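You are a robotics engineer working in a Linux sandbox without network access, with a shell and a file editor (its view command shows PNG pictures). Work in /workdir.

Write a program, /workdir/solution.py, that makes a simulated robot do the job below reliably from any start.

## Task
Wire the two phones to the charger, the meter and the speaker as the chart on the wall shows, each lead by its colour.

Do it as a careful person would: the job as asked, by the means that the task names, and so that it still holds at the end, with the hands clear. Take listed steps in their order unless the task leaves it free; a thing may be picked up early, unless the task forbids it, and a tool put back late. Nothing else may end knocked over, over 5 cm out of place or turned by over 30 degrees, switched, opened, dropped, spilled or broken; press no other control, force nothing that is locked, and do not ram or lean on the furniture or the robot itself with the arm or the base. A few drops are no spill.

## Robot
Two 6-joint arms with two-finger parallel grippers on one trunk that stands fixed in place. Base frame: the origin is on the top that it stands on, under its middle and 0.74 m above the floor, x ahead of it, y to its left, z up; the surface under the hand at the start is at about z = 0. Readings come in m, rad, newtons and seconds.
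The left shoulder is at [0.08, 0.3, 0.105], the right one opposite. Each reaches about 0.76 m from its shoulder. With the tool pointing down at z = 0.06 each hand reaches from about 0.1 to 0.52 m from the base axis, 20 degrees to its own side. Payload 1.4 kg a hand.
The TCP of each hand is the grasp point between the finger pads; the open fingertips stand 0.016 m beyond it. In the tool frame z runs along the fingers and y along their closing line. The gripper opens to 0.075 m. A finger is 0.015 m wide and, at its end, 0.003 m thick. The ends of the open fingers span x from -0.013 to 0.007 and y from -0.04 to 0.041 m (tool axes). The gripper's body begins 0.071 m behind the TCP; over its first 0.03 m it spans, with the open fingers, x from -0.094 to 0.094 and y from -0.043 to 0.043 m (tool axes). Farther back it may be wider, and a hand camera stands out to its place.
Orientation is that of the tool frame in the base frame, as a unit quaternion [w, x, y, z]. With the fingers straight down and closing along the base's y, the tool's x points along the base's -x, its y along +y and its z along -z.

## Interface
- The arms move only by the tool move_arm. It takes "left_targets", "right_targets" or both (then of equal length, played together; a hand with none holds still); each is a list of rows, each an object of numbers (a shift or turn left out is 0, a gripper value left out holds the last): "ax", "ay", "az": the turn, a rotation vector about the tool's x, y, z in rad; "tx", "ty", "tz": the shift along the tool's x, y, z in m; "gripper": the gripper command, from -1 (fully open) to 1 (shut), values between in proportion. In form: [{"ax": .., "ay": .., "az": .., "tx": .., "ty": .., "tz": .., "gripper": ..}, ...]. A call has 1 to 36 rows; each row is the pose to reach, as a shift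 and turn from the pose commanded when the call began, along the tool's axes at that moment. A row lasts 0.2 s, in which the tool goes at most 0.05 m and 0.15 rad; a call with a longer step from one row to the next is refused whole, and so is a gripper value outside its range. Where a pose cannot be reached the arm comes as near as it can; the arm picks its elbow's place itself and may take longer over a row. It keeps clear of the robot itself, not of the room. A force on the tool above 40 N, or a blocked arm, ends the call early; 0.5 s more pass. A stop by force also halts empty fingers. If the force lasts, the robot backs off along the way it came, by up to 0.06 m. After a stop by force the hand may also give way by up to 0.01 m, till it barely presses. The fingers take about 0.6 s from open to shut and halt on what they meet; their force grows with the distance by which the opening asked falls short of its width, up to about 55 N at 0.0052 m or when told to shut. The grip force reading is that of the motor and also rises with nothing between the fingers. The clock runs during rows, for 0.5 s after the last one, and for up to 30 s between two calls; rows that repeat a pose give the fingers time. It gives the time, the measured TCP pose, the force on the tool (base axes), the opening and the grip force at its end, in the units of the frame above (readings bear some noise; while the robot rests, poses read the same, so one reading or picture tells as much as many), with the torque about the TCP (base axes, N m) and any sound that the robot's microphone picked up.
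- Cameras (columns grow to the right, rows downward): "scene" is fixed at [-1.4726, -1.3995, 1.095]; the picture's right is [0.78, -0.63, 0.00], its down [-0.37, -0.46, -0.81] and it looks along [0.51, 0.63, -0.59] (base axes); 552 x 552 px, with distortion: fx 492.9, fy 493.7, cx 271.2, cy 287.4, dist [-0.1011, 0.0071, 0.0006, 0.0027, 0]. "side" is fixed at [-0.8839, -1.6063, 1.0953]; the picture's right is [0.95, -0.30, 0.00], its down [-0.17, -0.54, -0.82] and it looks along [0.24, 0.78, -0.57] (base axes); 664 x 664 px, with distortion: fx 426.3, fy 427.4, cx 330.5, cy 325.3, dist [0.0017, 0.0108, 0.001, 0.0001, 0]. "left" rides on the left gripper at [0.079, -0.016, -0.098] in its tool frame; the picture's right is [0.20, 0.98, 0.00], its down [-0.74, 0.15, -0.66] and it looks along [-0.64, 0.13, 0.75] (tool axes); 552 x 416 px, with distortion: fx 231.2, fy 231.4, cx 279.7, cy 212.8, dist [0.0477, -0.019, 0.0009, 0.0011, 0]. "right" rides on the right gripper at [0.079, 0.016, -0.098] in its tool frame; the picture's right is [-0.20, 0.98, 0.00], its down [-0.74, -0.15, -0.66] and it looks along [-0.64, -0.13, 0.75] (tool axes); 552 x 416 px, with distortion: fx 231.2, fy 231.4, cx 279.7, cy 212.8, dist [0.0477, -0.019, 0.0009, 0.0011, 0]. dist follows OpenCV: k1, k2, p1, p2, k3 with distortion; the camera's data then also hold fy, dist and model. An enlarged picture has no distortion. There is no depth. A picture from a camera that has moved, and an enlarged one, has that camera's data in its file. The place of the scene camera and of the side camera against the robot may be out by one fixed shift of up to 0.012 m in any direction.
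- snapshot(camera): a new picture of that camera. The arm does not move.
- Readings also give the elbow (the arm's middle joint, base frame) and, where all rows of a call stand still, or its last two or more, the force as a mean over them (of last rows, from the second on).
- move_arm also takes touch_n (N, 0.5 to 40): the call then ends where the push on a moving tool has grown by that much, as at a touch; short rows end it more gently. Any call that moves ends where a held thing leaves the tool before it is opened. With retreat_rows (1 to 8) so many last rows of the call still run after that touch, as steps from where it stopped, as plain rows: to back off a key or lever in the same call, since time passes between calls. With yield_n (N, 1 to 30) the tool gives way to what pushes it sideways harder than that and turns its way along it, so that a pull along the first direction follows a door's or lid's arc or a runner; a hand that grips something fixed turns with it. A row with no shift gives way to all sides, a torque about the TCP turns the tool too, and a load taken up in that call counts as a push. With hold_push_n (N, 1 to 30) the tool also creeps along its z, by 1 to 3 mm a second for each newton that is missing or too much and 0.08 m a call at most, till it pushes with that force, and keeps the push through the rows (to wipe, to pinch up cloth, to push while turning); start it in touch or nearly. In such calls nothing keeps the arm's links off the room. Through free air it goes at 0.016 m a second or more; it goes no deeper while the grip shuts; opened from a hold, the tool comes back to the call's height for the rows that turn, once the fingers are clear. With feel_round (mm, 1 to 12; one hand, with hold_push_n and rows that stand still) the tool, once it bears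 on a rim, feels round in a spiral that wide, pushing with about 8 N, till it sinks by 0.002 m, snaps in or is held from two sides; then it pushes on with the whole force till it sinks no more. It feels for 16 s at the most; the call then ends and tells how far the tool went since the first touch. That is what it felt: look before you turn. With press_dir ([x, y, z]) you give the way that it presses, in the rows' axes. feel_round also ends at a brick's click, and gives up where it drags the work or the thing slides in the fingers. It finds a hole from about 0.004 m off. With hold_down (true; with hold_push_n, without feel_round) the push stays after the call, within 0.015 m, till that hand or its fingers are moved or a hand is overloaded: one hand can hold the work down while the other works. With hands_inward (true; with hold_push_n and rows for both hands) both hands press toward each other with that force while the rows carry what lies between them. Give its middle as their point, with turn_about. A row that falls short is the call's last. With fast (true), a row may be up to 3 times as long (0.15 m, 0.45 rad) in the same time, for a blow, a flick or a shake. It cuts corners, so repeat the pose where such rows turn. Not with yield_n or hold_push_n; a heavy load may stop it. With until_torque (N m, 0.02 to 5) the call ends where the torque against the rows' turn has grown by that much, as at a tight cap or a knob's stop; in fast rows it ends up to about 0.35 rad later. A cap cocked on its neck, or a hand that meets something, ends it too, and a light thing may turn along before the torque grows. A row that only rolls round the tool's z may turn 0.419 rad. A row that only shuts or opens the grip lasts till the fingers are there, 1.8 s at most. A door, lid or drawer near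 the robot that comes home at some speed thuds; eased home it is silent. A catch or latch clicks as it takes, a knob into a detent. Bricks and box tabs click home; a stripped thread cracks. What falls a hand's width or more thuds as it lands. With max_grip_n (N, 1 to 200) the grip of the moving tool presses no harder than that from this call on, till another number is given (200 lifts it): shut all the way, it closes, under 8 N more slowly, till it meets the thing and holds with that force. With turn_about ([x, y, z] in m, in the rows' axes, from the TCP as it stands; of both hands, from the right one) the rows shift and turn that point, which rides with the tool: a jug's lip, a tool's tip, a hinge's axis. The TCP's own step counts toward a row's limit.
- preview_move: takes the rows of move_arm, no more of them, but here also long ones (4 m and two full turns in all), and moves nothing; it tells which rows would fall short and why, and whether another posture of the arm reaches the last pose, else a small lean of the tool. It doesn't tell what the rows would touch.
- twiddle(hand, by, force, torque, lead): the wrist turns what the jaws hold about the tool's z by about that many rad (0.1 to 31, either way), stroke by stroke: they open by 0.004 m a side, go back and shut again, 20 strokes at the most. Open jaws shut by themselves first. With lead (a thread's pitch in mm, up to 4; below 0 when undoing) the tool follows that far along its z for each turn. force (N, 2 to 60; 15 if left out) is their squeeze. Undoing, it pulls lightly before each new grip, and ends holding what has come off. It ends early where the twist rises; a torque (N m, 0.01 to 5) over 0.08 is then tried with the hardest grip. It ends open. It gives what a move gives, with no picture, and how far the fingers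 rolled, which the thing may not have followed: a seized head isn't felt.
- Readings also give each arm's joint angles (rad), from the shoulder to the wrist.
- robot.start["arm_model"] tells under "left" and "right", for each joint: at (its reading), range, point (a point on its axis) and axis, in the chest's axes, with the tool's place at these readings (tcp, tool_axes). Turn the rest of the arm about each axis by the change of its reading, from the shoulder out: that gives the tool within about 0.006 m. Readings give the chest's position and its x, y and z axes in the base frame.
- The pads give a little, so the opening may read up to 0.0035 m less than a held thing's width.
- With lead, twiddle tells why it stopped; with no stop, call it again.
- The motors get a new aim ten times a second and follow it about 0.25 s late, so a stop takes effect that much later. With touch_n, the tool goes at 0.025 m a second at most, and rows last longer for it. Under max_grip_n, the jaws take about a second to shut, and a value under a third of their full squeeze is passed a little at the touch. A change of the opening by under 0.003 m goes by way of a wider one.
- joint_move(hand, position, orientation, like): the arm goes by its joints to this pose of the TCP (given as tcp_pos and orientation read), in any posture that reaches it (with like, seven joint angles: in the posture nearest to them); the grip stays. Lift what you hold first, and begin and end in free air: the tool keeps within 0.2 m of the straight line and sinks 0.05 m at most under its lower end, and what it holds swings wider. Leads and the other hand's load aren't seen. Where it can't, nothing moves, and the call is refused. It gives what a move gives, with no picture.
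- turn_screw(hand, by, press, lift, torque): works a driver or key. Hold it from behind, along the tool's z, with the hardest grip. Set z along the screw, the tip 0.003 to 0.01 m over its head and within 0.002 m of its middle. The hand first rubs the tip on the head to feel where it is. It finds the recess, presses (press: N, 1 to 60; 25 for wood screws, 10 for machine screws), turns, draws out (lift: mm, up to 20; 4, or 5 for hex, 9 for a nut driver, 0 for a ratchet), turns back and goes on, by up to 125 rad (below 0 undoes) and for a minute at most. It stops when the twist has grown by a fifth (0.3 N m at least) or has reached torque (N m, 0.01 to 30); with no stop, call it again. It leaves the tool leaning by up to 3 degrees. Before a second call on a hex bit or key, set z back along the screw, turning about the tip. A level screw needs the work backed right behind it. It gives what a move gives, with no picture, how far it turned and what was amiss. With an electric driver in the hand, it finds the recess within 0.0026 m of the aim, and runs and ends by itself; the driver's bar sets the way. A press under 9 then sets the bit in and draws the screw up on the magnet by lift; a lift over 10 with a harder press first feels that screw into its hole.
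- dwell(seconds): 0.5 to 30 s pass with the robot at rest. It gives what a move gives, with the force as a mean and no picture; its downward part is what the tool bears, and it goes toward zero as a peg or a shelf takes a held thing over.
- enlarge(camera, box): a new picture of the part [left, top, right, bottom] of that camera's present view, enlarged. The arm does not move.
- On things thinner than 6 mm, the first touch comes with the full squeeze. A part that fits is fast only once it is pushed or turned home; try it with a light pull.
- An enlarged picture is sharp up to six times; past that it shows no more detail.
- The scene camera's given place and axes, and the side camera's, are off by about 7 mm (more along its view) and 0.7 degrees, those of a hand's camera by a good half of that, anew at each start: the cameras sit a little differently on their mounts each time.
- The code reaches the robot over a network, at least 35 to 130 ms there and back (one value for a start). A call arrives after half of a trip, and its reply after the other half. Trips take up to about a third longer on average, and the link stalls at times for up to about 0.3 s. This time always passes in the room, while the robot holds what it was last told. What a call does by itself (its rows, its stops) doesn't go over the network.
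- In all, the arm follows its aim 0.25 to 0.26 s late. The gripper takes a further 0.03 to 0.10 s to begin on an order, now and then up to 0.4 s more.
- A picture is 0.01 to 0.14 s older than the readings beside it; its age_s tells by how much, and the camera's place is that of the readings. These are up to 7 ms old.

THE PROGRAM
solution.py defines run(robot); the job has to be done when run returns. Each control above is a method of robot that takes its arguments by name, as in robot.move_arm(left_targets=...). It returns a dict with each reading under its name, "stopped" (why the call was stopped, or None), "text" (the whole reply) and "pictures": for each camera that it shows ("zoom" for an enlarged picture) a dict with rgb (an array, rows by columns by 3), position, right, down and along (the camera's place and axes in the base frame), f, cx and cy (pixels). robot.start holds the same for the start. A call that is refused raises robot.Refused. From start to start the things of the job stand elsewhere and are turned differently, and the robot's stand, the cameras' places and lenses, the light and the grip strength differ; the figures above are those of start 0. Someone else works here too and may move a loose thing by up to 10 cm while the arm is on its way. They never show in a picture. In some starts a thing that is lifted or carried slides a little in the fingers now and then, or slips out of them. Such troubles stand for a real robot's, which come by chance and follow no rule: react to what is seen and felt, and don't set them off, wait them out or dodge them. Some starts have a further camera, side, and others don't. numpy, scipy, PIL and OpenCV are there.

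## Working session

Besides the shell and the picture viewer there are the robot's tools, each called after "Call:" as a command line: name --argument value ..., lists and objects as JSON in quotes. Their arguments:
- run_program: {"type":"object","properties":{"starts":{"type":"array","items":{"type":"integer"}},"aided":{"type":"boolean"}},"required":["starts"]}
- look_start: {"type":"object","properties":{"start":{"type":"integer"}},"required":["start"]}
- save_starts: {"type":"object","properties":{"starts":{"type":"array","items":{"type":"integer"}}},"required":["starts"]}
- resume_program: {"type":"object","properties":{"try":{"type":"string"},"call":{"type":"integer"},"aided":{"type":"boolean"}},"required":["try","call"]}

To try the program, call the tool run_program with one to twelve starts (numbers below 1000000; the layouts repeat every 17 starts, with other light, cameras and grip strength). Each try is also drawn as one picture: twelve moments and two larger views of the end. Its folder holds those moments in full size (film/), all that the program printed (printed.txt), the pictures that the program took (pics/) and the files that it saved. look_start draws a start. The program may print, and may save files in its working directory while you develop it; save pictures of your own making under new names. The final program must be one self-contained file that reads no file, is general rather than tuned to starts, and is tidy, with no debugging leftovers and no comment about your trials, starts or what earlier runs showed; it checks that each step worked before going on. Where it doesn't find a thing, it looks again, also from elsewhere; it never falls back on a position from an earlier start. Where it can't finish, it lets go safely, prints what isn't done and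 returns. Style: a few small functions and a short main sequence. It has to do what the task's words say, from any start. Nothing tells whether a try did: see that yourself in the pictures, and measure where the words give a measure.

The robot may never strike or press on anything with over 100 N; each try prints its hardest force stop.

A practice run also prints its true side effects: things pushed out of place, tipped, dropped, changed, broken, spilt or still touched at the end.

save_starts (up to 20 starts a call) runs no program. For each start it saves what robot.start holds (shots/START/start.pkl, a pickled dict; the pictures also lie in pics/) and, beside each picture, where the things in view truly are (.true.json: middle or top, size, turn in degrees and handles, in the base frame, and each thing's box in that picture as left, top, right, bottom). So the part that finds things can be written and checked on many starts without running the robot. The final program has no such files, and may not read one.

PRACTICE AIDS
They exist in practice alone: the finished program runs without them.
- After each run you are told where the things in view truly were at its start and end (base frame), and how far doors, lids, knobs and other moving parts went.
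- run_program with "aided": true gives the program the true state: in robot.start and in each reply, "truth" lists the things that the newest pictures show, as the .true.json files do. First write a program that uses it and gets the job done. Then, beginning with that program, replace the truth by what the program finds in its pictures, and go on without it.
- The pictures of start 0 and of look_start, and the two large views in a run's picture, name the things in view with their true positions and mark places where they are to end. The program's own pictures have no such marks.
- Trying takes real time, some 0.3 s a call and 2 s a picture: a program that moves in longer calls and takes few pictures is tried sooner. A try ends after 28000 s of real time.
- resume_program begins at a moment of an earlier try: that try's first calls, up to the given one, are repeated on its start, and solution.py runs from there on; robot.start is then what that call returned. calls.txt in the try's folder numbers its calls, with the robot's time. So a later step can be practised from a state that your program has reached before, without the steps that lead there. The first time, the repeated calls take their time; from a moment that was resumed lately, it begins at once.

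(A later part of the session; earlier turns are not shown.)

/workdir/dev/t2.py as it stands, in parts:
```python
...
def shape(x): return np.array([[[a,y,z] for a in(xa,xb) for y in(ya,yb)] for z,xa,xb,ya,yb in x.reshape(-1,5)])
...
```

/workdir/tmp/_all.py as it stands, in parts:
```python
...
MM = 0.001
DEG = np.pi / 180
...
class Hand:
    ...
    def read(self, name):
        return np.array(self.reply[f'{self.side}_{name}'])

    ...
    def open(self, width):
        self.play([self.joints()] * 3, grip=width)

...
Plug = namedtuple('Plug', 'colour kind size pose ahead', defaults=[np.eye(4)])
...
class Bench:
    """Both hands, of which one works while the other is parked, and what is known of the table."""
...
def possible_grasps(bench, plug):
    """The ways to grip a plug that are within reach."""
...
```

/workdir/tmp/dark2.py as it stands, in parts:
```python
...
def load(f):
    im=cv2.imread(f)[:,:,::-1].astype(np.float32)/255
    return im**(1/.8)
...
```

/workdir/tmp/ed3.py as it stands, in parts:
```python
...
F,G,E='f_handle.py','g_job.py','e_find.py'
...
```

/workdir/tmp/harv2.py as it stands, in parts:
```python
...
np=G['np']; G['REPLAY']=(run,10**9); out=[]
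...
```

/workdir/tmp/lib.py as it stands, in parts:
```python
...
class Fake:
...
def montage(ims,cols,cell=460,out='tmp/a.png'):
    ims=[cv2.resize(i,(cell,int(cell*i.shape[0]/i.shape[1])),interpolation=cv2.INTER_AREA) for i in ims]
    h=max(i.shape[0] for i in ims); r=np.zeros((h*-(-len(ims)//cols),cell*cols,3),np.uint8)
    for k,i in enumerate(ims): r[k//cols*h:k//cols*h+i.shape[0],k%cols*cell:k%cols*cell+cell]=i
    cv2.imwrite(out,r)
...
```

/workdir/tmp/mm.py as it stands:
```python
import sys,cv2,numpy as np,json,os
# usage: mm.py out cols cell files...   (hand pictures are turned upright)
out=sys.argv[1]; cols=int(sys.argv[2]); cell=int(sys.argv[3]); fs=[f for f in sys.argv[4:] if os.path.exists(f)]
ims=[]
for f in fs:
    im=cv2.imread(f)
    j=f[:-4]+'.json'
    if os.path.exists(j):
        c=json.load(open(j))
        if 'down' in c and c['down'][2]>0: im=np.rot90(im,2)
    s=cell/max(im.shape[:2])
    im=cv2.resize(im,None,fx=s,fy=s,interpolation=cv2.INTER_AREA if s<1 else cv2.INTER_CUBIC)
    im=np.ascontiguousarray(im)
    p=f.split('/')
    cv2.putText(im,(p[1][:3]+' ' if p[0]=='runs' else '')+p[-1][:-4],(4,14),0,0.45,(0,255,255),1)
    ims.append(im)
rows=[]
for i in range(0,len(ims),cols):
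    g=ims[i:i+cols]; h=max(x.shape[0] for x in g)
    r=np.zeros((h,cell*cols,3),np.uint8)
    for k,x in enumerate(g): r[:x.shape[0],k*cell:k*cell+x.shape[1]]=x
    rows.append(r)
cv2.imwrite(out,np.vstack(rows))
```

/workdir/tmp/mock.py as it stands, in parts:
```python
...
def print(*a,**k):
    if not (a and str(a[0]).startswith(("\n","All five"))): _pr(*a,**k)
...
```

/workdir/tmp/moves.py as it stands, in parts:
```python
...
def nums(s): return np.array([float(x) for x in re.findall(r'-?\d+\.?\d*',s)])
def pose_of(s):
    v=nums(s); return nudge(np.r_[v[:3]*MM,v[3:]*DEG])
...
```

View /workdir/tmp/m.jpg

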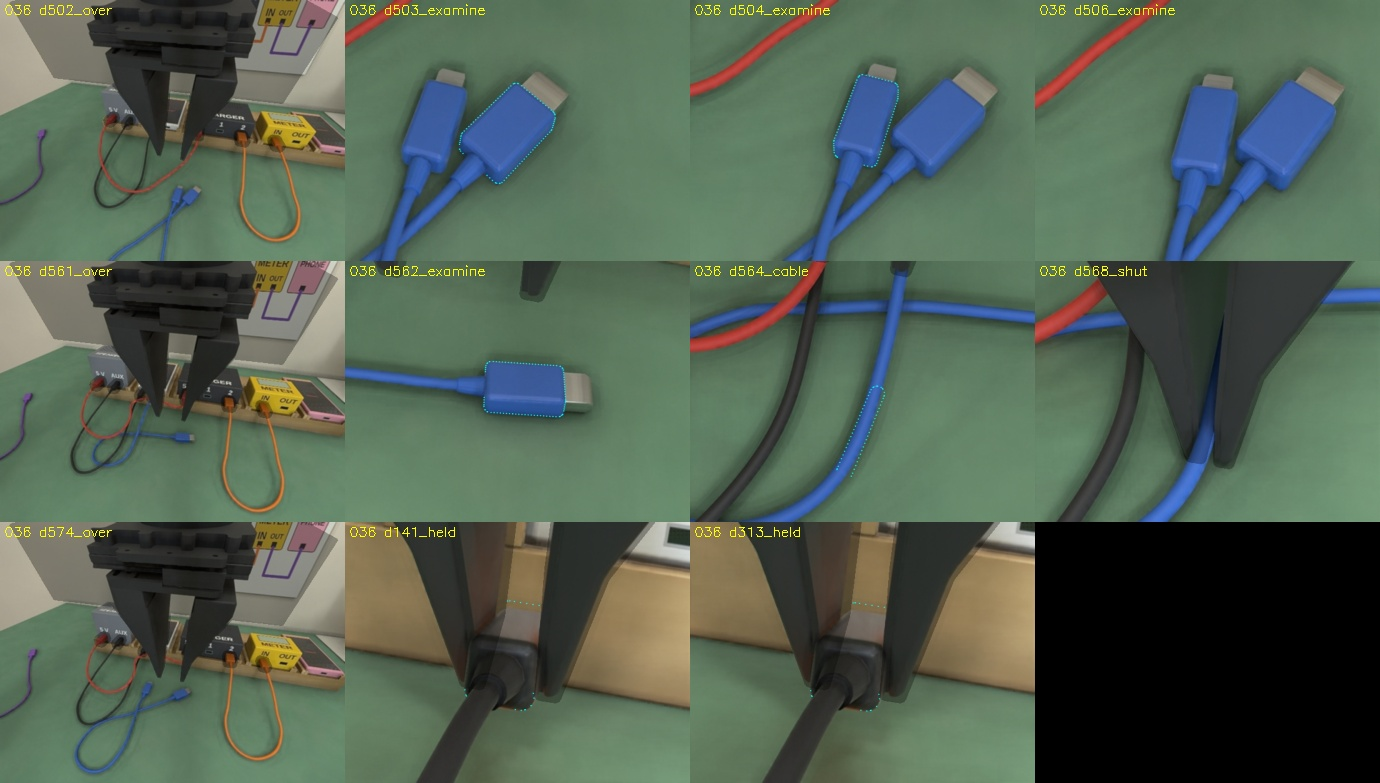

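```bash
cd /workdir; grep -E "^\[(506|561|562|564)\]" runs/036_start212/printed.txt | cut -c1-200; cat tmp/harv2.py; for r in 036_start213 036_start212; do (python3 tmp/harv2.py runs/$r > tmp/h_$r.txt 2>&1 &) ; done; python3 - <<'EOF'
exec(open('/workdir/tmp/lib.py').read())
s,log=pickle.load(open('runs/036_start213/log.pkl','rb'))
ims=[np.rot90(cv2.imdecode(log[n-1][2]['pictures']['zoom']['rgb'],1)[:,:,::-1],2) for n in (107,141,332)]
montage([np.ascontiguousarray(i[:,i.shape[1]//4:-i.shape[1]//4]) for i in ims],3,460,'tmp/a.png')
EOF
```

```text
[506]   examine blue (13, 8) 0 0 [-128.4 -6.1 5.6 | -1.3 -4.6 -33.8] 87 0.6
[506]   examine blue (13, 8) 0 22 [-131.4 -5.1 8.2 | 7.1 11.4 -30.0] 87 0.48
[506]   examine blue (13, 8) 30 5 [-124.0 -8.5 6.6 | 29.5 -7.1 -30.3] 87 0.25
[506]   examine blue (13, 8) -30 5 [-124.9 -4.0 6.3 | -34.4 15.0 -28.0] 81 0.44
[561]   shelf 0 0.85 355 [0.8 0.1 1.3 | -0.1 -0.1 -0.0]
[562]   examine blue (16, 9) 0 0 [-80.5 -16.8 3.3 | 0.2 0.3 -80.5] 90 1.0
[562] MOVE blue charger 1 (4, 4) [-110.0 75.0 2.0 | 0.0 0.0 0.0] False left 5 0 cost 2.38 None 810.3
[564]  cable ['[-10.2 -4.3 0.0 | 0.0 0.0 -10.0]', '[14.0 -5.0 0.0 | 0.0 0.0 0.0]', '[18.3 -31.8 0.0 | 0.0 0.0 -80.0]']
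# replays a run offline with its own solution.py and stores the pictures given to show() (overs, examine, plug, shut ...)
import sys,os,pickle,io,contextlib,time
run=os.path.abspath(sys.argv[1]); d='/tmp/hv_'+os.path.basename(run); os.makedirs(d,exist_ok=True); os.chdir(d)
G={'__name__':'x'}; exec(compile(open(run+'/solution.py').read(),'s','exec'),G)
np=G['np']; G['REPLAY']=(run,10**9); out=[]
Pic=G['Picture']; init=Pic.__init__
def init2(s,shot,pose,gains): init(s,shot,pose,gains); s.n=len(G['REC'].log); s.gains=gains
Pic.__init__=init2
def show(name,p,*items):
    L=sys._getframe(1).f_locals
    out.append(dict(name=name,n=p.n,pose=p.pose.copy(),gains=p.gains,free=np.packbits(p.free>.5),poses=[i[1] for i in items],
        args={k:(tuple(L[k]) if k=='plug' else L[k]) for k in ('colour','kinds','sizes','near','plug') if k in L}))
G['show']=show; t=time.time()
try:
    with contextlib.redirect_stdout(io.StringIO()): G['run'](None)
except SystemExit: pass
pickle.dump(out,open(run+'/shown.pkl','wb')); print(os.path.basename(run),len(out),len(G['REC'].log),round(time.time()-t))
```

View /workdir/tmp/a.png

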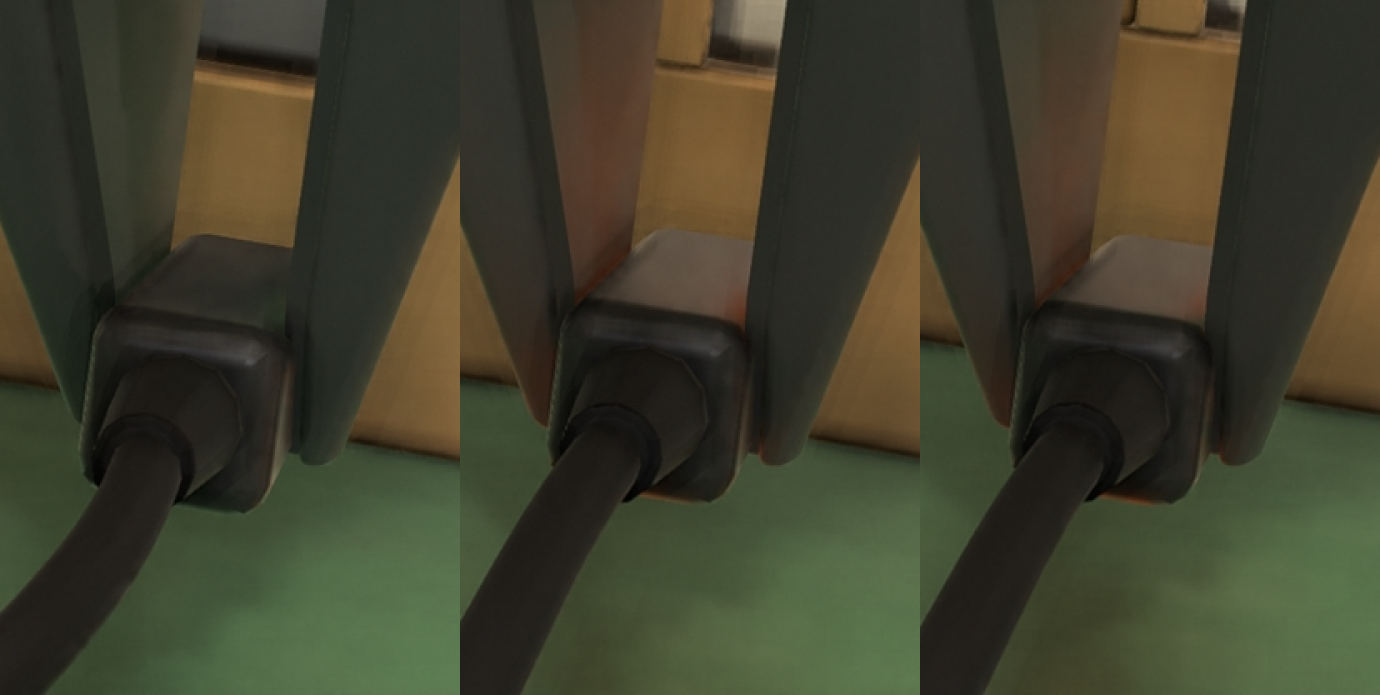

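```bash
cd /workdir; cat > tmp/q5.py <<'EOF'
exec(open('/workdir/tmp/moves.py').read())
run,n=sys.argv[1],int(sys.argv[2])
m=[m for m in M if m['run']==run and m['n']==n][0]
start=pickle.load(open('shots/%d/start.pkl'%(int(run.split('start')[1])%17),'rb')); F=Fake(start); F.Refused=KeyError
b=Bench(F); b.seated=m['seated']
o=nums([l for l in open('runs/'+run+'/printed.txt') if ' eye ' in l][0].split('shelf')[1])[:3]*MM
for h in b.hands: h.errors[18:]=o
plug=Plug('blue','A',(16,9),pose_of(sys.argv[3]))
print(b.seated)
for g in possible_grasps(b,plug): print(g.hand.side,round(g.tilt/DEG),g.turn,g.cramp/MM)
EOF
python3 tmp/q5.py 036_start212 562 "[-80.5 -16.8 3.3 | 0.2 0.3 -80.5]"; cat tmp/h_036*
```

```text
{'speaker 5 V', 'white phone USB', 'speaker AUX', 'white phone jack', 'charger 5 V', 'charger 2', 'meter IN'}
left 40 0 3.652961031363355
left 22 0 3.241238081537446
left 5 0 3.3317933634500445
right -22 0 3.5760598799098293
right 40 3.141592653589793 3.376651472641398
right 22 3.141592653589793 3.2783771162742634
```

```bash
cd /workdir; for a in "036_start204 233 241" "036_start217 227 235" "036_start212 389 398" "035_start184 223 231"; do set -- $a; awk -F'[][]' -v a=$2 -v b=$3 '$2>=a && $2<=b' runs/$1/printed.txt | grep -E "crowded|width|higher" | cut -c1-90 | tr '\n' ' '; echo; done; python3 tmp/mm.py tmp/m.jpg 4 345 runs/036_start204/d235*.jpg runs/036_start217/d229*.jpg runs/036_start212/d391*.jpg runs/035_start184/d225*.jpg runs/036_start216/d{098,099,101,106,107,109,121,122}*.jpg; cat tmp/h_036*
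```

```text
[235]   crowded 0.73 [237]  miss [2.1 0.4 1.3 | -0.3 0.5 0.1] higher 3.0 [238]  width 10.1 (11, 11) 14.0 
[229]   crowded 0.84 [231]  miss [0.6 -0.1 1.5 | 0.2 0.3 -0.2] higher 3.5 [232]  width 10.5 (11, 11) 13.4 
[391]   crowded 1.0 [393]  miss [1.5 -0.0 0.5 | 0.0 0.5 0.1] higher 3.1 [394]  width 10.399999999999999 (11, 11) 13.3 
[225]   crowded 1.0 [227]  miss [1.6 -0.8 0.8 | -0.1 0.8 -0.0] higher 3.2 [228]  width 9.799999999999999 (11, 11) 22.1 
036_start212 190 798 101
036_start213 147 785 78
```

View /workdir/tmp/m.jpg

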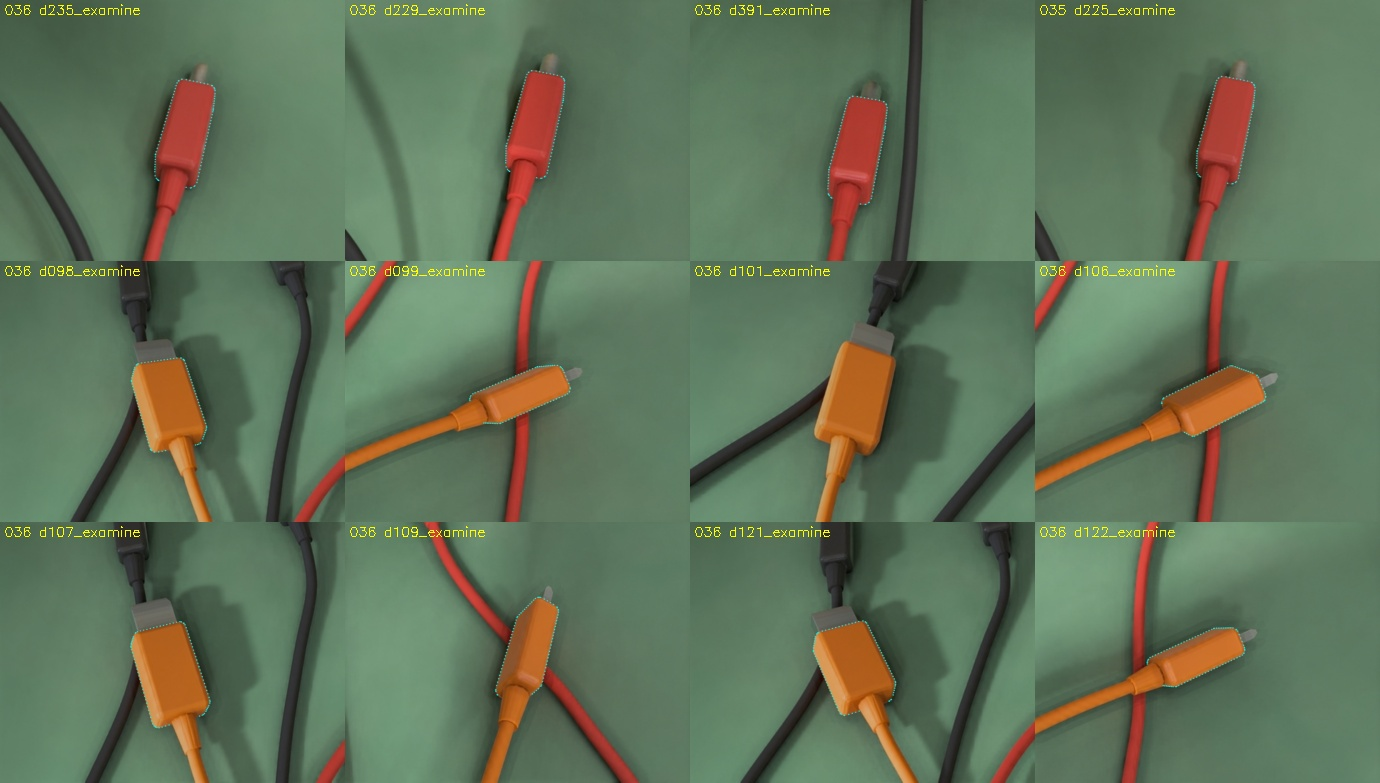

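```bash
cd /workdir; wc -l dev/*.py; cat dev/final.sh; cat tmp/sub.py
```

```text
    81 dev/a_geom.py
   214 dev/b_vision.py
    36 dev/base.py
   102 dev/c_things.py
   239 dev/d_hand.py
    17 dev/e1.py
    16 dev/e2.py
    19 dev/e3.py
    22 dev/e4.py
    13 dev/e5.py
   159 dev/e_find.py
   397 dev/f_handle.py
   251 dev/g_job.py
    90 dev/geo0.py
    55 dev/hook.py
    11 dev/t1.py
    45 dev/t2.py
    45 dev/t3.py
    22 dev/t4.py
    25 dev/t5.py
   121 dev/vis0.py
    22 dev/x1.py
    32 dev/x10.py
    22 dev/x11.py
    11 dev/x12.py
    65 dev/x2.py
    78 dev/x3.py
   102 dev/x4.py
    16 dev/x5.py
     9 dev/x6.py
    33 dev/x7.py
    41 dev/x8.py
    37 dev/x9.py
  2448 total
#!/bin/sh
# builds the final solution.py (no hook, no #D lines) into $1
cd /workdir; cat dev/a_geom.py dev/b_vision.py dev/c_things.py dev/d_hand.py dev/e_find.py dev/f_handle.py dev/g_job.py | grep -v '#D$' > ${1:-solution.py}
def sub(f,a,b):
    f='/workdir/dev/'+f.split('/')[-1]
    s=open(f).read(); assert s.count(a)==1,(f,a,s.count(a)); open(f,'w').write(s.replace(a,b))
def between(f,a,b,new):
    f='/workdir/dev/'+f.split('/')[-1]
    s=open(f).read(); i=s.index(a); j=s.index(b,i+1); open(f,'w').write(s[:i]+new+s[j:])
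```

```bash
cd /workdir; cat dev/a_geom.py dev/b_vision.py
```

```text
"""Wire two phones, a charger, a meter and a speaker with five coloured leads, as the wall chart shows.

Poses are 4 x 4 matrices in metres. The world frame is the shelf's: x points into the devices, whose
faces lie at x = 0, and z = 0 is the table. A plug's frame sits in the middle of the front of its
body, with x along its metal tip, so that it equals the socket's frame once the plug is home.
"""
from collections import Counter, namedtuple
from contextlib import suppress
from itertools import islice, product

import cv2
import numpy as np
from numpy.linalg import inv, norm
from scipy.spatial.transform import Rotation

MM = 0.001
DEG = np.pi / 180
RNG = np.random.default_rng(0)


class Trouble(Exception):
    """A step did not work."""


# ---------------------------------------------------------------- geometry

def rot(vector):
    return cv2.Rodrigues(np.array(vector, float))[0]


def frame(place=(0, 0, 0), axes=np.eye(3)):
    pose = np.eye(4)
    pose[:3, :3], pose[:3, 3] = axes, place
    return pose


def shift(x=0., y=0., z=0.):
    return frame((x, y, z))


def nudge(step):
    """The pose for a shift and a rotation vector."""
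    return frame(step[:3], rot(step[3:]))


def gap(a, b):
    """The shift and rotation vector from pose a to pose b, in a's axes."""
    step = inv(a) @ b
    return np.r_[step[:3, 3], Rotation.from_matrix(step[:3, :3]).as_rotvec()]


def level(place, yaw=0.):
    return frame(place, rot([0, 0, yaw]))


def tool(place, yaw=0., tilt=0.):
    """A tool pose whose fingers point down, and forward by tilt."""
    return level(place, yaw) @ frame(axes=rot([0, np.pi - tilt, 0]))


def heading(pose):
    """The yaw of a plug or a tool, taken from its y axis."""
    return np.arctan2(-pose[0, 1], pose[1, 1])


def carry(pose, points):
    return np.asarray(points) @ np.swapaxes(pose[..., :3, :3], -1, -2) + (
        pose[:3, 3] if pose.ndim == 2 else pose[:, None, :3, 3])


def unit(v):
    return v / (norm(v, axis=-1, keepdims=True) + 1e-12)


def dot(a, b):
    return (a * b).sum(-1)


def grid(*axes):
    return np.stack(np.meshgrid(*axes, indexing='ij'), -1).reshape(-1, len(axes))


# ---------------------------------------------------------------- pictures

# hue and its half width in degrees, least and most saturation, most brightness
TINTS = {'red': (3, 9, .5, 2, 2), 'orange': (22, 7, .58, 2, 2), 'yellow': (48, 9, .6, 2, 2),
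         'wood': (37, 8, .28, .62, 2), 'green': (122, 30, .18, .48, 2), 'pink': (342, 18, .18, .48, 2),
         'purple': (275, 22, .3, 2, 2), 'blue': (223, 14, .38, 2, 2), 'black': (0, 200, -1, .4, .25),
         'grey': (0, 200, -1, .26, 2), 'any': (0, 200, -1, 2, 2)}
TINT = {name: i for i, name in enumerate(TINTS)}
TINT_TABLE = np.array(list(TINTS.values()), np.float32)
TABLE_COLOUR = np.float32([.285, .4, .295])  # pictures are balanced so that the green table has this colour


def likeness(hsv, tint):
    """How well colours match a tint, from 0 to 1."""
    hue, width, low, high, bright = np.moveaxis(TINT_TABLE[tint], -1, 0)
    off = np.abs((hsv[..., 0] - hue + 180) % 360 - 180)
    room = np.minimum(np.minimum(hsv[..., 1] - low, high - hsv[..., 1]), 2 * (bright - hsv[..., 2]))
    return np.clip((width - off) / 6 + .5, 0, 1) * np.clip(room / .1 + .5, 0, 1)


def peek(image, pixels):
    """The image's values at these pixels; zero outside it."""
    flat = pixels.reshape(len(pixels), -1, 2).astype(np.float32)
    return cv2.remap(image, flat, None, cv2.INTER_LINEAR).reshape(pixels.shape[:-1] + image.shape[2:])


def balance(rgb, gains):
    """Gains that give the table its standard colour; the given ones if it is hardly in view."""
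    some = cv2.blur(rgb.astype(np.float32), (5, 5))[::4, ::4]
    hsv = cv2.cvtColor(some, cv2.COLOR_RGB2HSV)
    table = some[(np.abs(hsv[..., 0] - 105) < 40) & (hsv[..., 1] > .22) & (hsv[..., 2] > .6 * hsv[..., 2].mean())]
    if gains is None:
        return TABLE_COLOUR / np.median(table, 0)
    if len(table) < .1 * hsv[..., 0].size:
        return gains
    return gains * TABLE_COLOUR[1] / (gains[1] * np.median(table[:, 1]))


class Picture:
    """An undistorted picture with its camera's pose; free is 0 where the gripper covers it."""

    def __init__(self, shot, pose, gains):
        self.rgb = cv2.GaussianBlur(shot['rgb'] * gains, (0, 0), .7)
        self.hsv = cv2.cvtColor(self.rgb, cv2.COLOR_RGB2HSV)
        self.f, self.centre, self.pose = shot['f'], np.array([shot['cx'], shot['cy']]), pose
        self.free = np.ones(self.rgb.shape[:2], np.float32)

    def project(self, points):
        """Pixels of points given in the camera's frame."""
        return self.centre + self.f * points[..., :2] / np.maximum(points[..., 2:], MM)

    def pixels(self, points):
        return self.project(carry(inv(self.pose), points))

    def cover(self, points, margin):
        """Mark the hull of these points as covered."""
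        hull = cv2.convexHull(np.rint(self.pixels(points)).astype(np.int32))
        cv2.fillConvexPoly(self.free, hull, 0)
        cv2.polylines(self.free, [hull], True, 0, max(1, int(2 * margin * self.f / .12)))

    def match(self, spots, poses, blur):
        """For each pose, how well spots (x, y, z, tint, weight) show their tints."""
        total = 0
        for tint in np.unique(spots[:, 3]):
            like = cv2.GaussianBlur((likeness(self.hsv, int(tint)) - .5) * self.free, (0, 0), blur)
            some = spots[spots[:, 3] == tint]
            total = total + peek(like, self.pixels(carry(poses, some[:, :3]))) @ some[:, 4]
        return 2 * total / np.abs(spots[:, 4]).sum()


def spots(tint, weight, xs, ys, zs):
    return grid(xs, ys, zs, [TINT[tint]], [weight])


# ---------------------------------------------------------------- fitting shapes to pictures

EDGE = np.dtype([('at', float, 3), ('n1', float, 3), ('n2', float, 3), ('radius', float),
                 ('inside', int), ('outside', int), ('weight', float), ('hole', bool)])


def box_edges(low, high, radius, inside, outside='any', step=4 * MM, keep=lambda normal: True):
    """Samples along the rounded edges of a box, each with the normals of its two faces."""
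    low, high, rows = np.add(low, radius), np.subtract(high, radius), []
    for axis, s1, s2 in grid(range(3), (-1, 1), (-1, 1)):
        n1, n2 = s1 * np.eye(3)[axis - 1], s2 * np.eye(3)[axis - 2]
        count = int(round((high - low)[axis] / step)) * keep(n1 + n2)
        for i in range(count):
            at = np.where(n1 + n2 > 0, high, low)
            at[axis] = low[axis] + (i + .5) / count * (high - low)[axis]
            rows.append((at, n1, n2, radius, TINT[inside], TINT[outside], 1, False))
    return np.array(rows, EDGE)


def corner_edges(low, high, radius, inside):
    """Samples on the rounded corners of a box."""
    rows = []
    for *signs, axis, angle in grid((-1, 1), (-1, 1), (-1, 1), range(3), (30, 60)):
        pole, side = (np.roll(v, axis) * signs for v in ([1, 0, 0], [0, np.cos(angle * DEG), np.sin(angle * DEG)]))
        at = np.where(np.greater(signs, 0), high - radius, low + radius)
        rows.append((at, pole, side, radius, TINT[inside], TINT['any'], 1, False))
    return np.array(rows, EDGE)


def patch_edges(corners, normal, inside, outside, count, hole=False):
    """Samples round a flat patch."""
    rows = []
    for a, b in zip(corners, np.roll(corners, -1, 0)):
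        out = unit(np.cross(b - a, normal))
        out *= np.sign(out @ (a - corners.mean(0)))
        for t in np.linspace(0, 1, count + 2)[1:-1]:
            rows.append((a + t * (b - a), normal, unit(.01 * out - normal), 0, TINT[inside], TINT[outside],
                         1 + hole, hole))
    return np.array(rows, EDGE)


class Shape:
    """Edge samples, and boxes (low and high corner) that can hide them.

    Side faces seen at a flatter angle than glance only mirror what lies behind them, and count as unseen.
    """

    def __init__(self, edges, solids, glance=0.):
        self.edges, self.solids, self.glance = np.concatenate(edges), np.array(solids), glance

    def outline(self, picture, pose):
        """The samples that are seen, with their points and outward normals in the camera's frame."""
        view, edges = inv(picture.pose) @ pose, self.edges
        eye = inv(view)[:3, 3]
        sight = unit(edges['at'] - eye)
        out = unit(np.cross(np.cross(edges['n1'], edges['n2']), sight))
        out *= np.sign(dot(out, edges['n1'] + edges['n2']))[:, None]
        at = edges['at'] + edges['radius'][:, None] * out
        hits = (self.solids - (at + .5 * MM * out)[:, None, None]) / (eye - at + 1e-9)[:, None, None]
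        hidden = (np.maximum(hits.min(2).max(2), .005) < np.minimum(hits.max(2).min(2), 1)).any(1)
        at = carry(view, at)
        first, second = (dot(edges[n], sight) + self.glance * edges[n][:, 1] ** 2 < 0 for n in ('n1', 'n2'))
        seen = (first != second) & ~hidden & (at[:, 2] > .03)
        seen &= peek(picture.free, picture.project(at)) > .99
        return edges[seen], at[seen], out[seen] @ view[:3, :3].T


def find_edges(picture, edges, pixels, normals, reach, blur):
    """Along each normal, the three likeliest edges: their distances in pixels and their strengths."""
    steps = np.arange(-reach - 3., reach + 4) * blur
    line = pixels[:, None] + steps[:, None] * normals[:, None]
    side = 1.5 * blur * normals[:, None, ::-1] * [1, -1]
    colour = sum(peek(picture.rgb, line + s * side) for s in (-1, 0, 1)) / 3
    hsv = cv2.cvtColor(colour, cv2.COLOR_RGB2HSV)
    inside, outside = likeness(hsv, edges['inside'][:, None]), likeness(hsv, edges['outside'][:, None])
    change = colour[:, 2:] - colour[:, :-2]
    dark, telling = edges['hole'][:, None], edges['inside'][:, None] < TINT['black']
    slope = np.where(dark, np.maximum(change.sum(2), 0) / 1.7, norm(change, axis=2))
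    free = peek(picture.free, line) > .99
    gate = inside[:, :-6] * outside[:, 6:] * (1 - .9 * telling * inside[:, 6:]) * free[:, :-6] * free[:, 6:]
    peak = (slope[:, 2:-2] >= slope[:, 1:-3]) & (slope[:, 2:-2] >= slope[:, 3:-1])
    strength = np.sqrt(slope[:, 2:-2] * gate * peak / (colour[:, 3:-3].max(2) + .1))
    strength *= np.where(dark, np.sqrt(strength / (strength.max(1, keepdims=True) + 1e-9)), 1)
    i, j = np.arange(len(edges))[:, None], np.argsort(-strength, 1)[:, :3]
    before, at, after = (slope[i, j + k] for k in (1, 2, 3))
    distance = steps[3:-3][j] + blur * np.clip(.5 * (before - after) / (before - 2 * at + after - 1e-9), -.5, .5)
    return distance, np.clip(strength[i, j] / .2 - .7, 0, 1.5)


def edge_equations(shape, picture, pose, reach):
    """Edges found near the shape's outline, and how each moves (in pixels) with a step of the pose."""
    edges, at, out = shape.outline(picture, pose)
    if len(edges) < 4:
        return None
    scale = picture.f / at[:, 2]
    blur = max(1., .17 * MM * np.median(scale))
    distance, strength = find_edges(picture, edges, picture.project(at), unit(out[:, :2]),
                                    int(np.clip(reach * np.median(scale) / blur, 2, 50)), blur)
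    own = out @ (inv(picture.pose) @ pose)[:3, :3]
    rates = np.c_[own, np.cross(edges['at'], own)] * (scale / norm(out[:, :2], axis=1))[:, None]
    return distance, strength, rates, scale, .3 * edges['weight']


def fit(shape, pictures, prior, spread, reaches, start=None):
    """The shape's pose, its covariance and the share of its outline that lies on edges.

    spread is the covariance of the prior in the shape's axes; reaches are the search distances in mm.
    """
    pose, stiffness = prior if start is None else start, inv(spread)
    for reach in np.multiply(reaches, MM):
        parts = [p for p in (edge_equations(shape, picture, pose, reach) for picture in pictures) if p]
        if not parts:
            return prior, spread, 0.
        distance, strength, rates, scale, weight = map(np.concatenate, zip(*parts))
        moved, loose = gap(prior, pose), rates / (reach * scale[:, None])
        steps = RNG.multivariate_normal(np.zeros(6), inv(stiffness + loose.T @ loose * 24 / len(rates)),
                                        48 if reach > MM else 1, method='cholesky')
        steps[0] = 0
        for share in (.4, .3, .2, .15, .1, .1, .07, .07):
            width = np.maximum(.6, reach * scale * share)[:, None]
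            miss = distance - (steps @ rates.T)[..., None]
            pull = strength / (1 + (miss / width) ** 2 / 2) ** 2
            support = pull.sum(2) + .3
            pull *= weight[:, None] / width ** 2 / support[..., None]
            hessian = (rates.T * pull.sum(2)[:, None]) @ rates + stiffness
            slope = (pull * miss).sum(2) @ rates - (steps + moved) @ stiffness
            steps += np.linalg.solve(hessian, slope[..., None])[..., 0]
        best = np.argmax(np.log(support) @ weight - dot((steps + moved) @ stiffness, steps + moved) / 2)
        pose = pose @ nudge(steps[best])
    close = np.abs(miss[best]) < np.maximum(1, .15 * MM * scale)[:, None]
    return pose, inv(hessian[best]), (close & (strength > 0)).any(1).mean()


def spread(shifts, turns, about=(0, 0, 0)):
    """The covariance of a pose that is unsure by shifts (mm) and by turns (degrees) about a point."""
    lever = np.eye(6)
    lever[:3, 3:] = np.cross(np.eye(3), about)
    return lever @ np.diag(np.r_[np.ones(3) * shifts * MM, np.ones(3) * turns * DEG] ** 2) @ lever.T
```

```bash
cd /workdir; cat dev/c_things.py
```

```text
# ---------------------------------------------------------------- the things (sizes in mm)

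SHELF_TOP, SHELF_FRONT, SHELF_ENDS = 30, -3.5, (-307.4, 227.7)
# y of the middle, width, depth, height, edge radius, tint
DEVICES = {'speaker': (175, 84, 70, 72, 2.8, 'grey'), 'white phone': (78, 66, 135, 15, 3.8, 'any'),
           'charger': (-40, 126, 90, 44, 3.4, 'grey'), 'meter': (-166, 84, 60, 44, 3.7, 'yellow'),
           'pink phone': (-263, 66, 135, 15, 3.8, 'pink')}
# device, kind, y, z
SOCKETS = {'speaker 5 V': ('speaker', 'barrel', 195, 45), 'speaker AUX': ('speaker', 'jack', 155, 45),
           'white phone jack': ('white phone', 'jack', 97, 36.6), 'white phone USB': ('white phone', 'C', 70, 36.6),
           'charger 5 V': ('charger', 'barrel', 2, 45), 'charger 1': ('charger', 'A', -40, 45),
           'charger 2': ('charger', 'A', -82, 45), 'meter IN': ('meter', 'C', -146, 45),
           'meter OUT': ('meter', 'A', -186, 45), 'pink phone USB': ('pink phone', 'C', -263, 36.6)}
# half width and half height of the dark opening
OPENINGS = {'barrel': (2.7, 2.7), 'jack': (2, 2), 'A': (6.37, 2.46), 'C': (4.85, 1.8)}
# width and height of the body, length of the metal tip
PLUGS = {'barrel': (11, 11, 10), 'jack': (10, 10, 14), 'A': (16, 9, 9), 'C': (13, 8, 7)}
BODY = 26 * MM
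MIDDLE = np.array([-BODY / 2, 0, 0])


def opening_edges(kind, y, z):
    wide, high = OPENINGS[kind]
    if wide == high:
        angles = np.arange(12) * np.pi / 6
        ring, count = np.c_[np.cos(angles), np.sin(angles)] / np.cos(np.pi / 12), 1
    else:
        ring, count = np.array([[-1, -1], [1, -1], [1, 1], [-1, 1]]), 4
    corners = np.c_[0 * ring[:, 0], ring * [wide, high] + [y, z]] * MM
    return patch_edges(corners, [-1, 0, 0], 'any', 'any', count, hole=True)


def device_box(name):
    y, width, depth, height = DEVICES[name][:4]
    return np.array([[0, y - width / 2, SHELF_TOP], [depth, y + width / 2, SHELF_TOP + height]]) * MM


def device_edges(name):
    """A device's openings and its outline above the cradle, or a phone's screen."""
    (low, high), (radius, tint) = device_box(name), DEVICES[name][4:]
    parts = [opening_edges(*socket[1:]) for socket in SOCKETS.values() if socket[0] == name]
    if 'phone' in name:
        screen = grid((low[0] + 4 * MM, high[0] - 3 * MM), (low[1] + 4.1 * MM, high[1] - 4.1 * MM), [high[2]])
        return parts + [patch_edges(screen[[0, 1, 3, 2]], [0, 0, 1], 'grey', 'any', 14)]
    outline = box_edges(low, high, radius * MM, tint, keep=lambda normal: normal[2] >= 0)
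    return parts + [outline[outline['at'][:, 2] > 40 * MM]]


def shelf_shape():
    board = np.array([[SHELF_FRONT, SHELF_ENDS[0], 0], [140, SHELF_ENDS[1], SHELF_TOP]]) * MM
    edges = [box_edges(*board, .3 * MM, 'wood', 'green', 5 * MM, lambda normal: normal[0] < 0 and normal[2] <= 0)]
    edges += [part for name in DEVICES for part in device_edges(name)]
    return Shape(edges, np.array([board] + [device_box(name) for name in DEVICES]) + [[1.2 * MM], [-1.2 * MM]])


def shelf_spots():
    along = np.linspace(*SHELF_ENDS, 32)[1:-1]
    parts = [spots('wood', 1, [SHELF_FRONT], along, (4, 26)), spots('green', 1, (-9, -20), along, [0]),
             spots('green', 1, [SHELF_FRONT], np.add(SHELF_ENDS, (-5, 5)), (5, 10, 15))]
    for y, width, _, height, _, tint in DEVICES.values():
        across = y + np.linspace(-.42, .42, 6) * width
        parts.append(spots('grey' if tint == 'any' else tint, 1 + (tint in ('yellow', 'pink')), [0], across,
                           SHELF_TOP + height * np.array([.2, .55, .85])))
    return np.vstack(parts) * [MM, MM, MM, 1, 1]


def plug_box(size):
    return np.array([[-BODY, -size[0] / 2 * MM, -size[1] / 2 * MM], [0, size[0] / 2 * MM, size[1] / 2 * MM]])


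def plug_shape(size, colour):
    """A plug's body. It is glossy, so its rim and any face seen at a flat angle take on other colours."""
    body, neck = plug_box(size), np.array([[-9, -2.9, -2.9], [0, 2.9, 2.9]]) * MM - [BODY, 0, 0]
    edges = np.r_[box_edges(*body, 2 * MM, colour, step=MM), corner_edges(*body, 2 * MM, colour)]
    black = colour == 'black'
    edges['radius'] -= (.27 if black else .1) * MM
    edges['inside'][black | (edges['at'][:, 2] > 0) & (edges['at'][:, 0] > -3 * MM)] = TINT['any']
    edges['hole'] = black
    return Shape([edges], [body + [[.8 * MM], [-.8 * MM]], neck], .2 * black)


def plug_spots(colour):
    """Points on a plug and its cable, and round it, about the middle of its body."""
    return np.vstack([spots(colour, 1, np.linspace(-10, 10, 7), (-3.5, 0, 3.5), [0]),
                      spots(colour, 2, (-15, -19, -23, -27), [0], [0]),
                      spots(colour, -1, (-8, 0, 8), (-13, 13), [0]),
                      spots(colour, -1, (-22, -28), (-8, 8), [0]),
                      spots(colour, -1.5, (19, 23), (-3, 0, 3), [0])]) * [MM, MM, MM, 1, 1]


def middle(pose):
    """The middle of a plug's body."""
    return carry(pose, MIDDLE)


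def socket_pose(name):
    return shift(0, *np.multiply(SOCKETS[name][2:], MM))


SHELF = shelf_shape()
```

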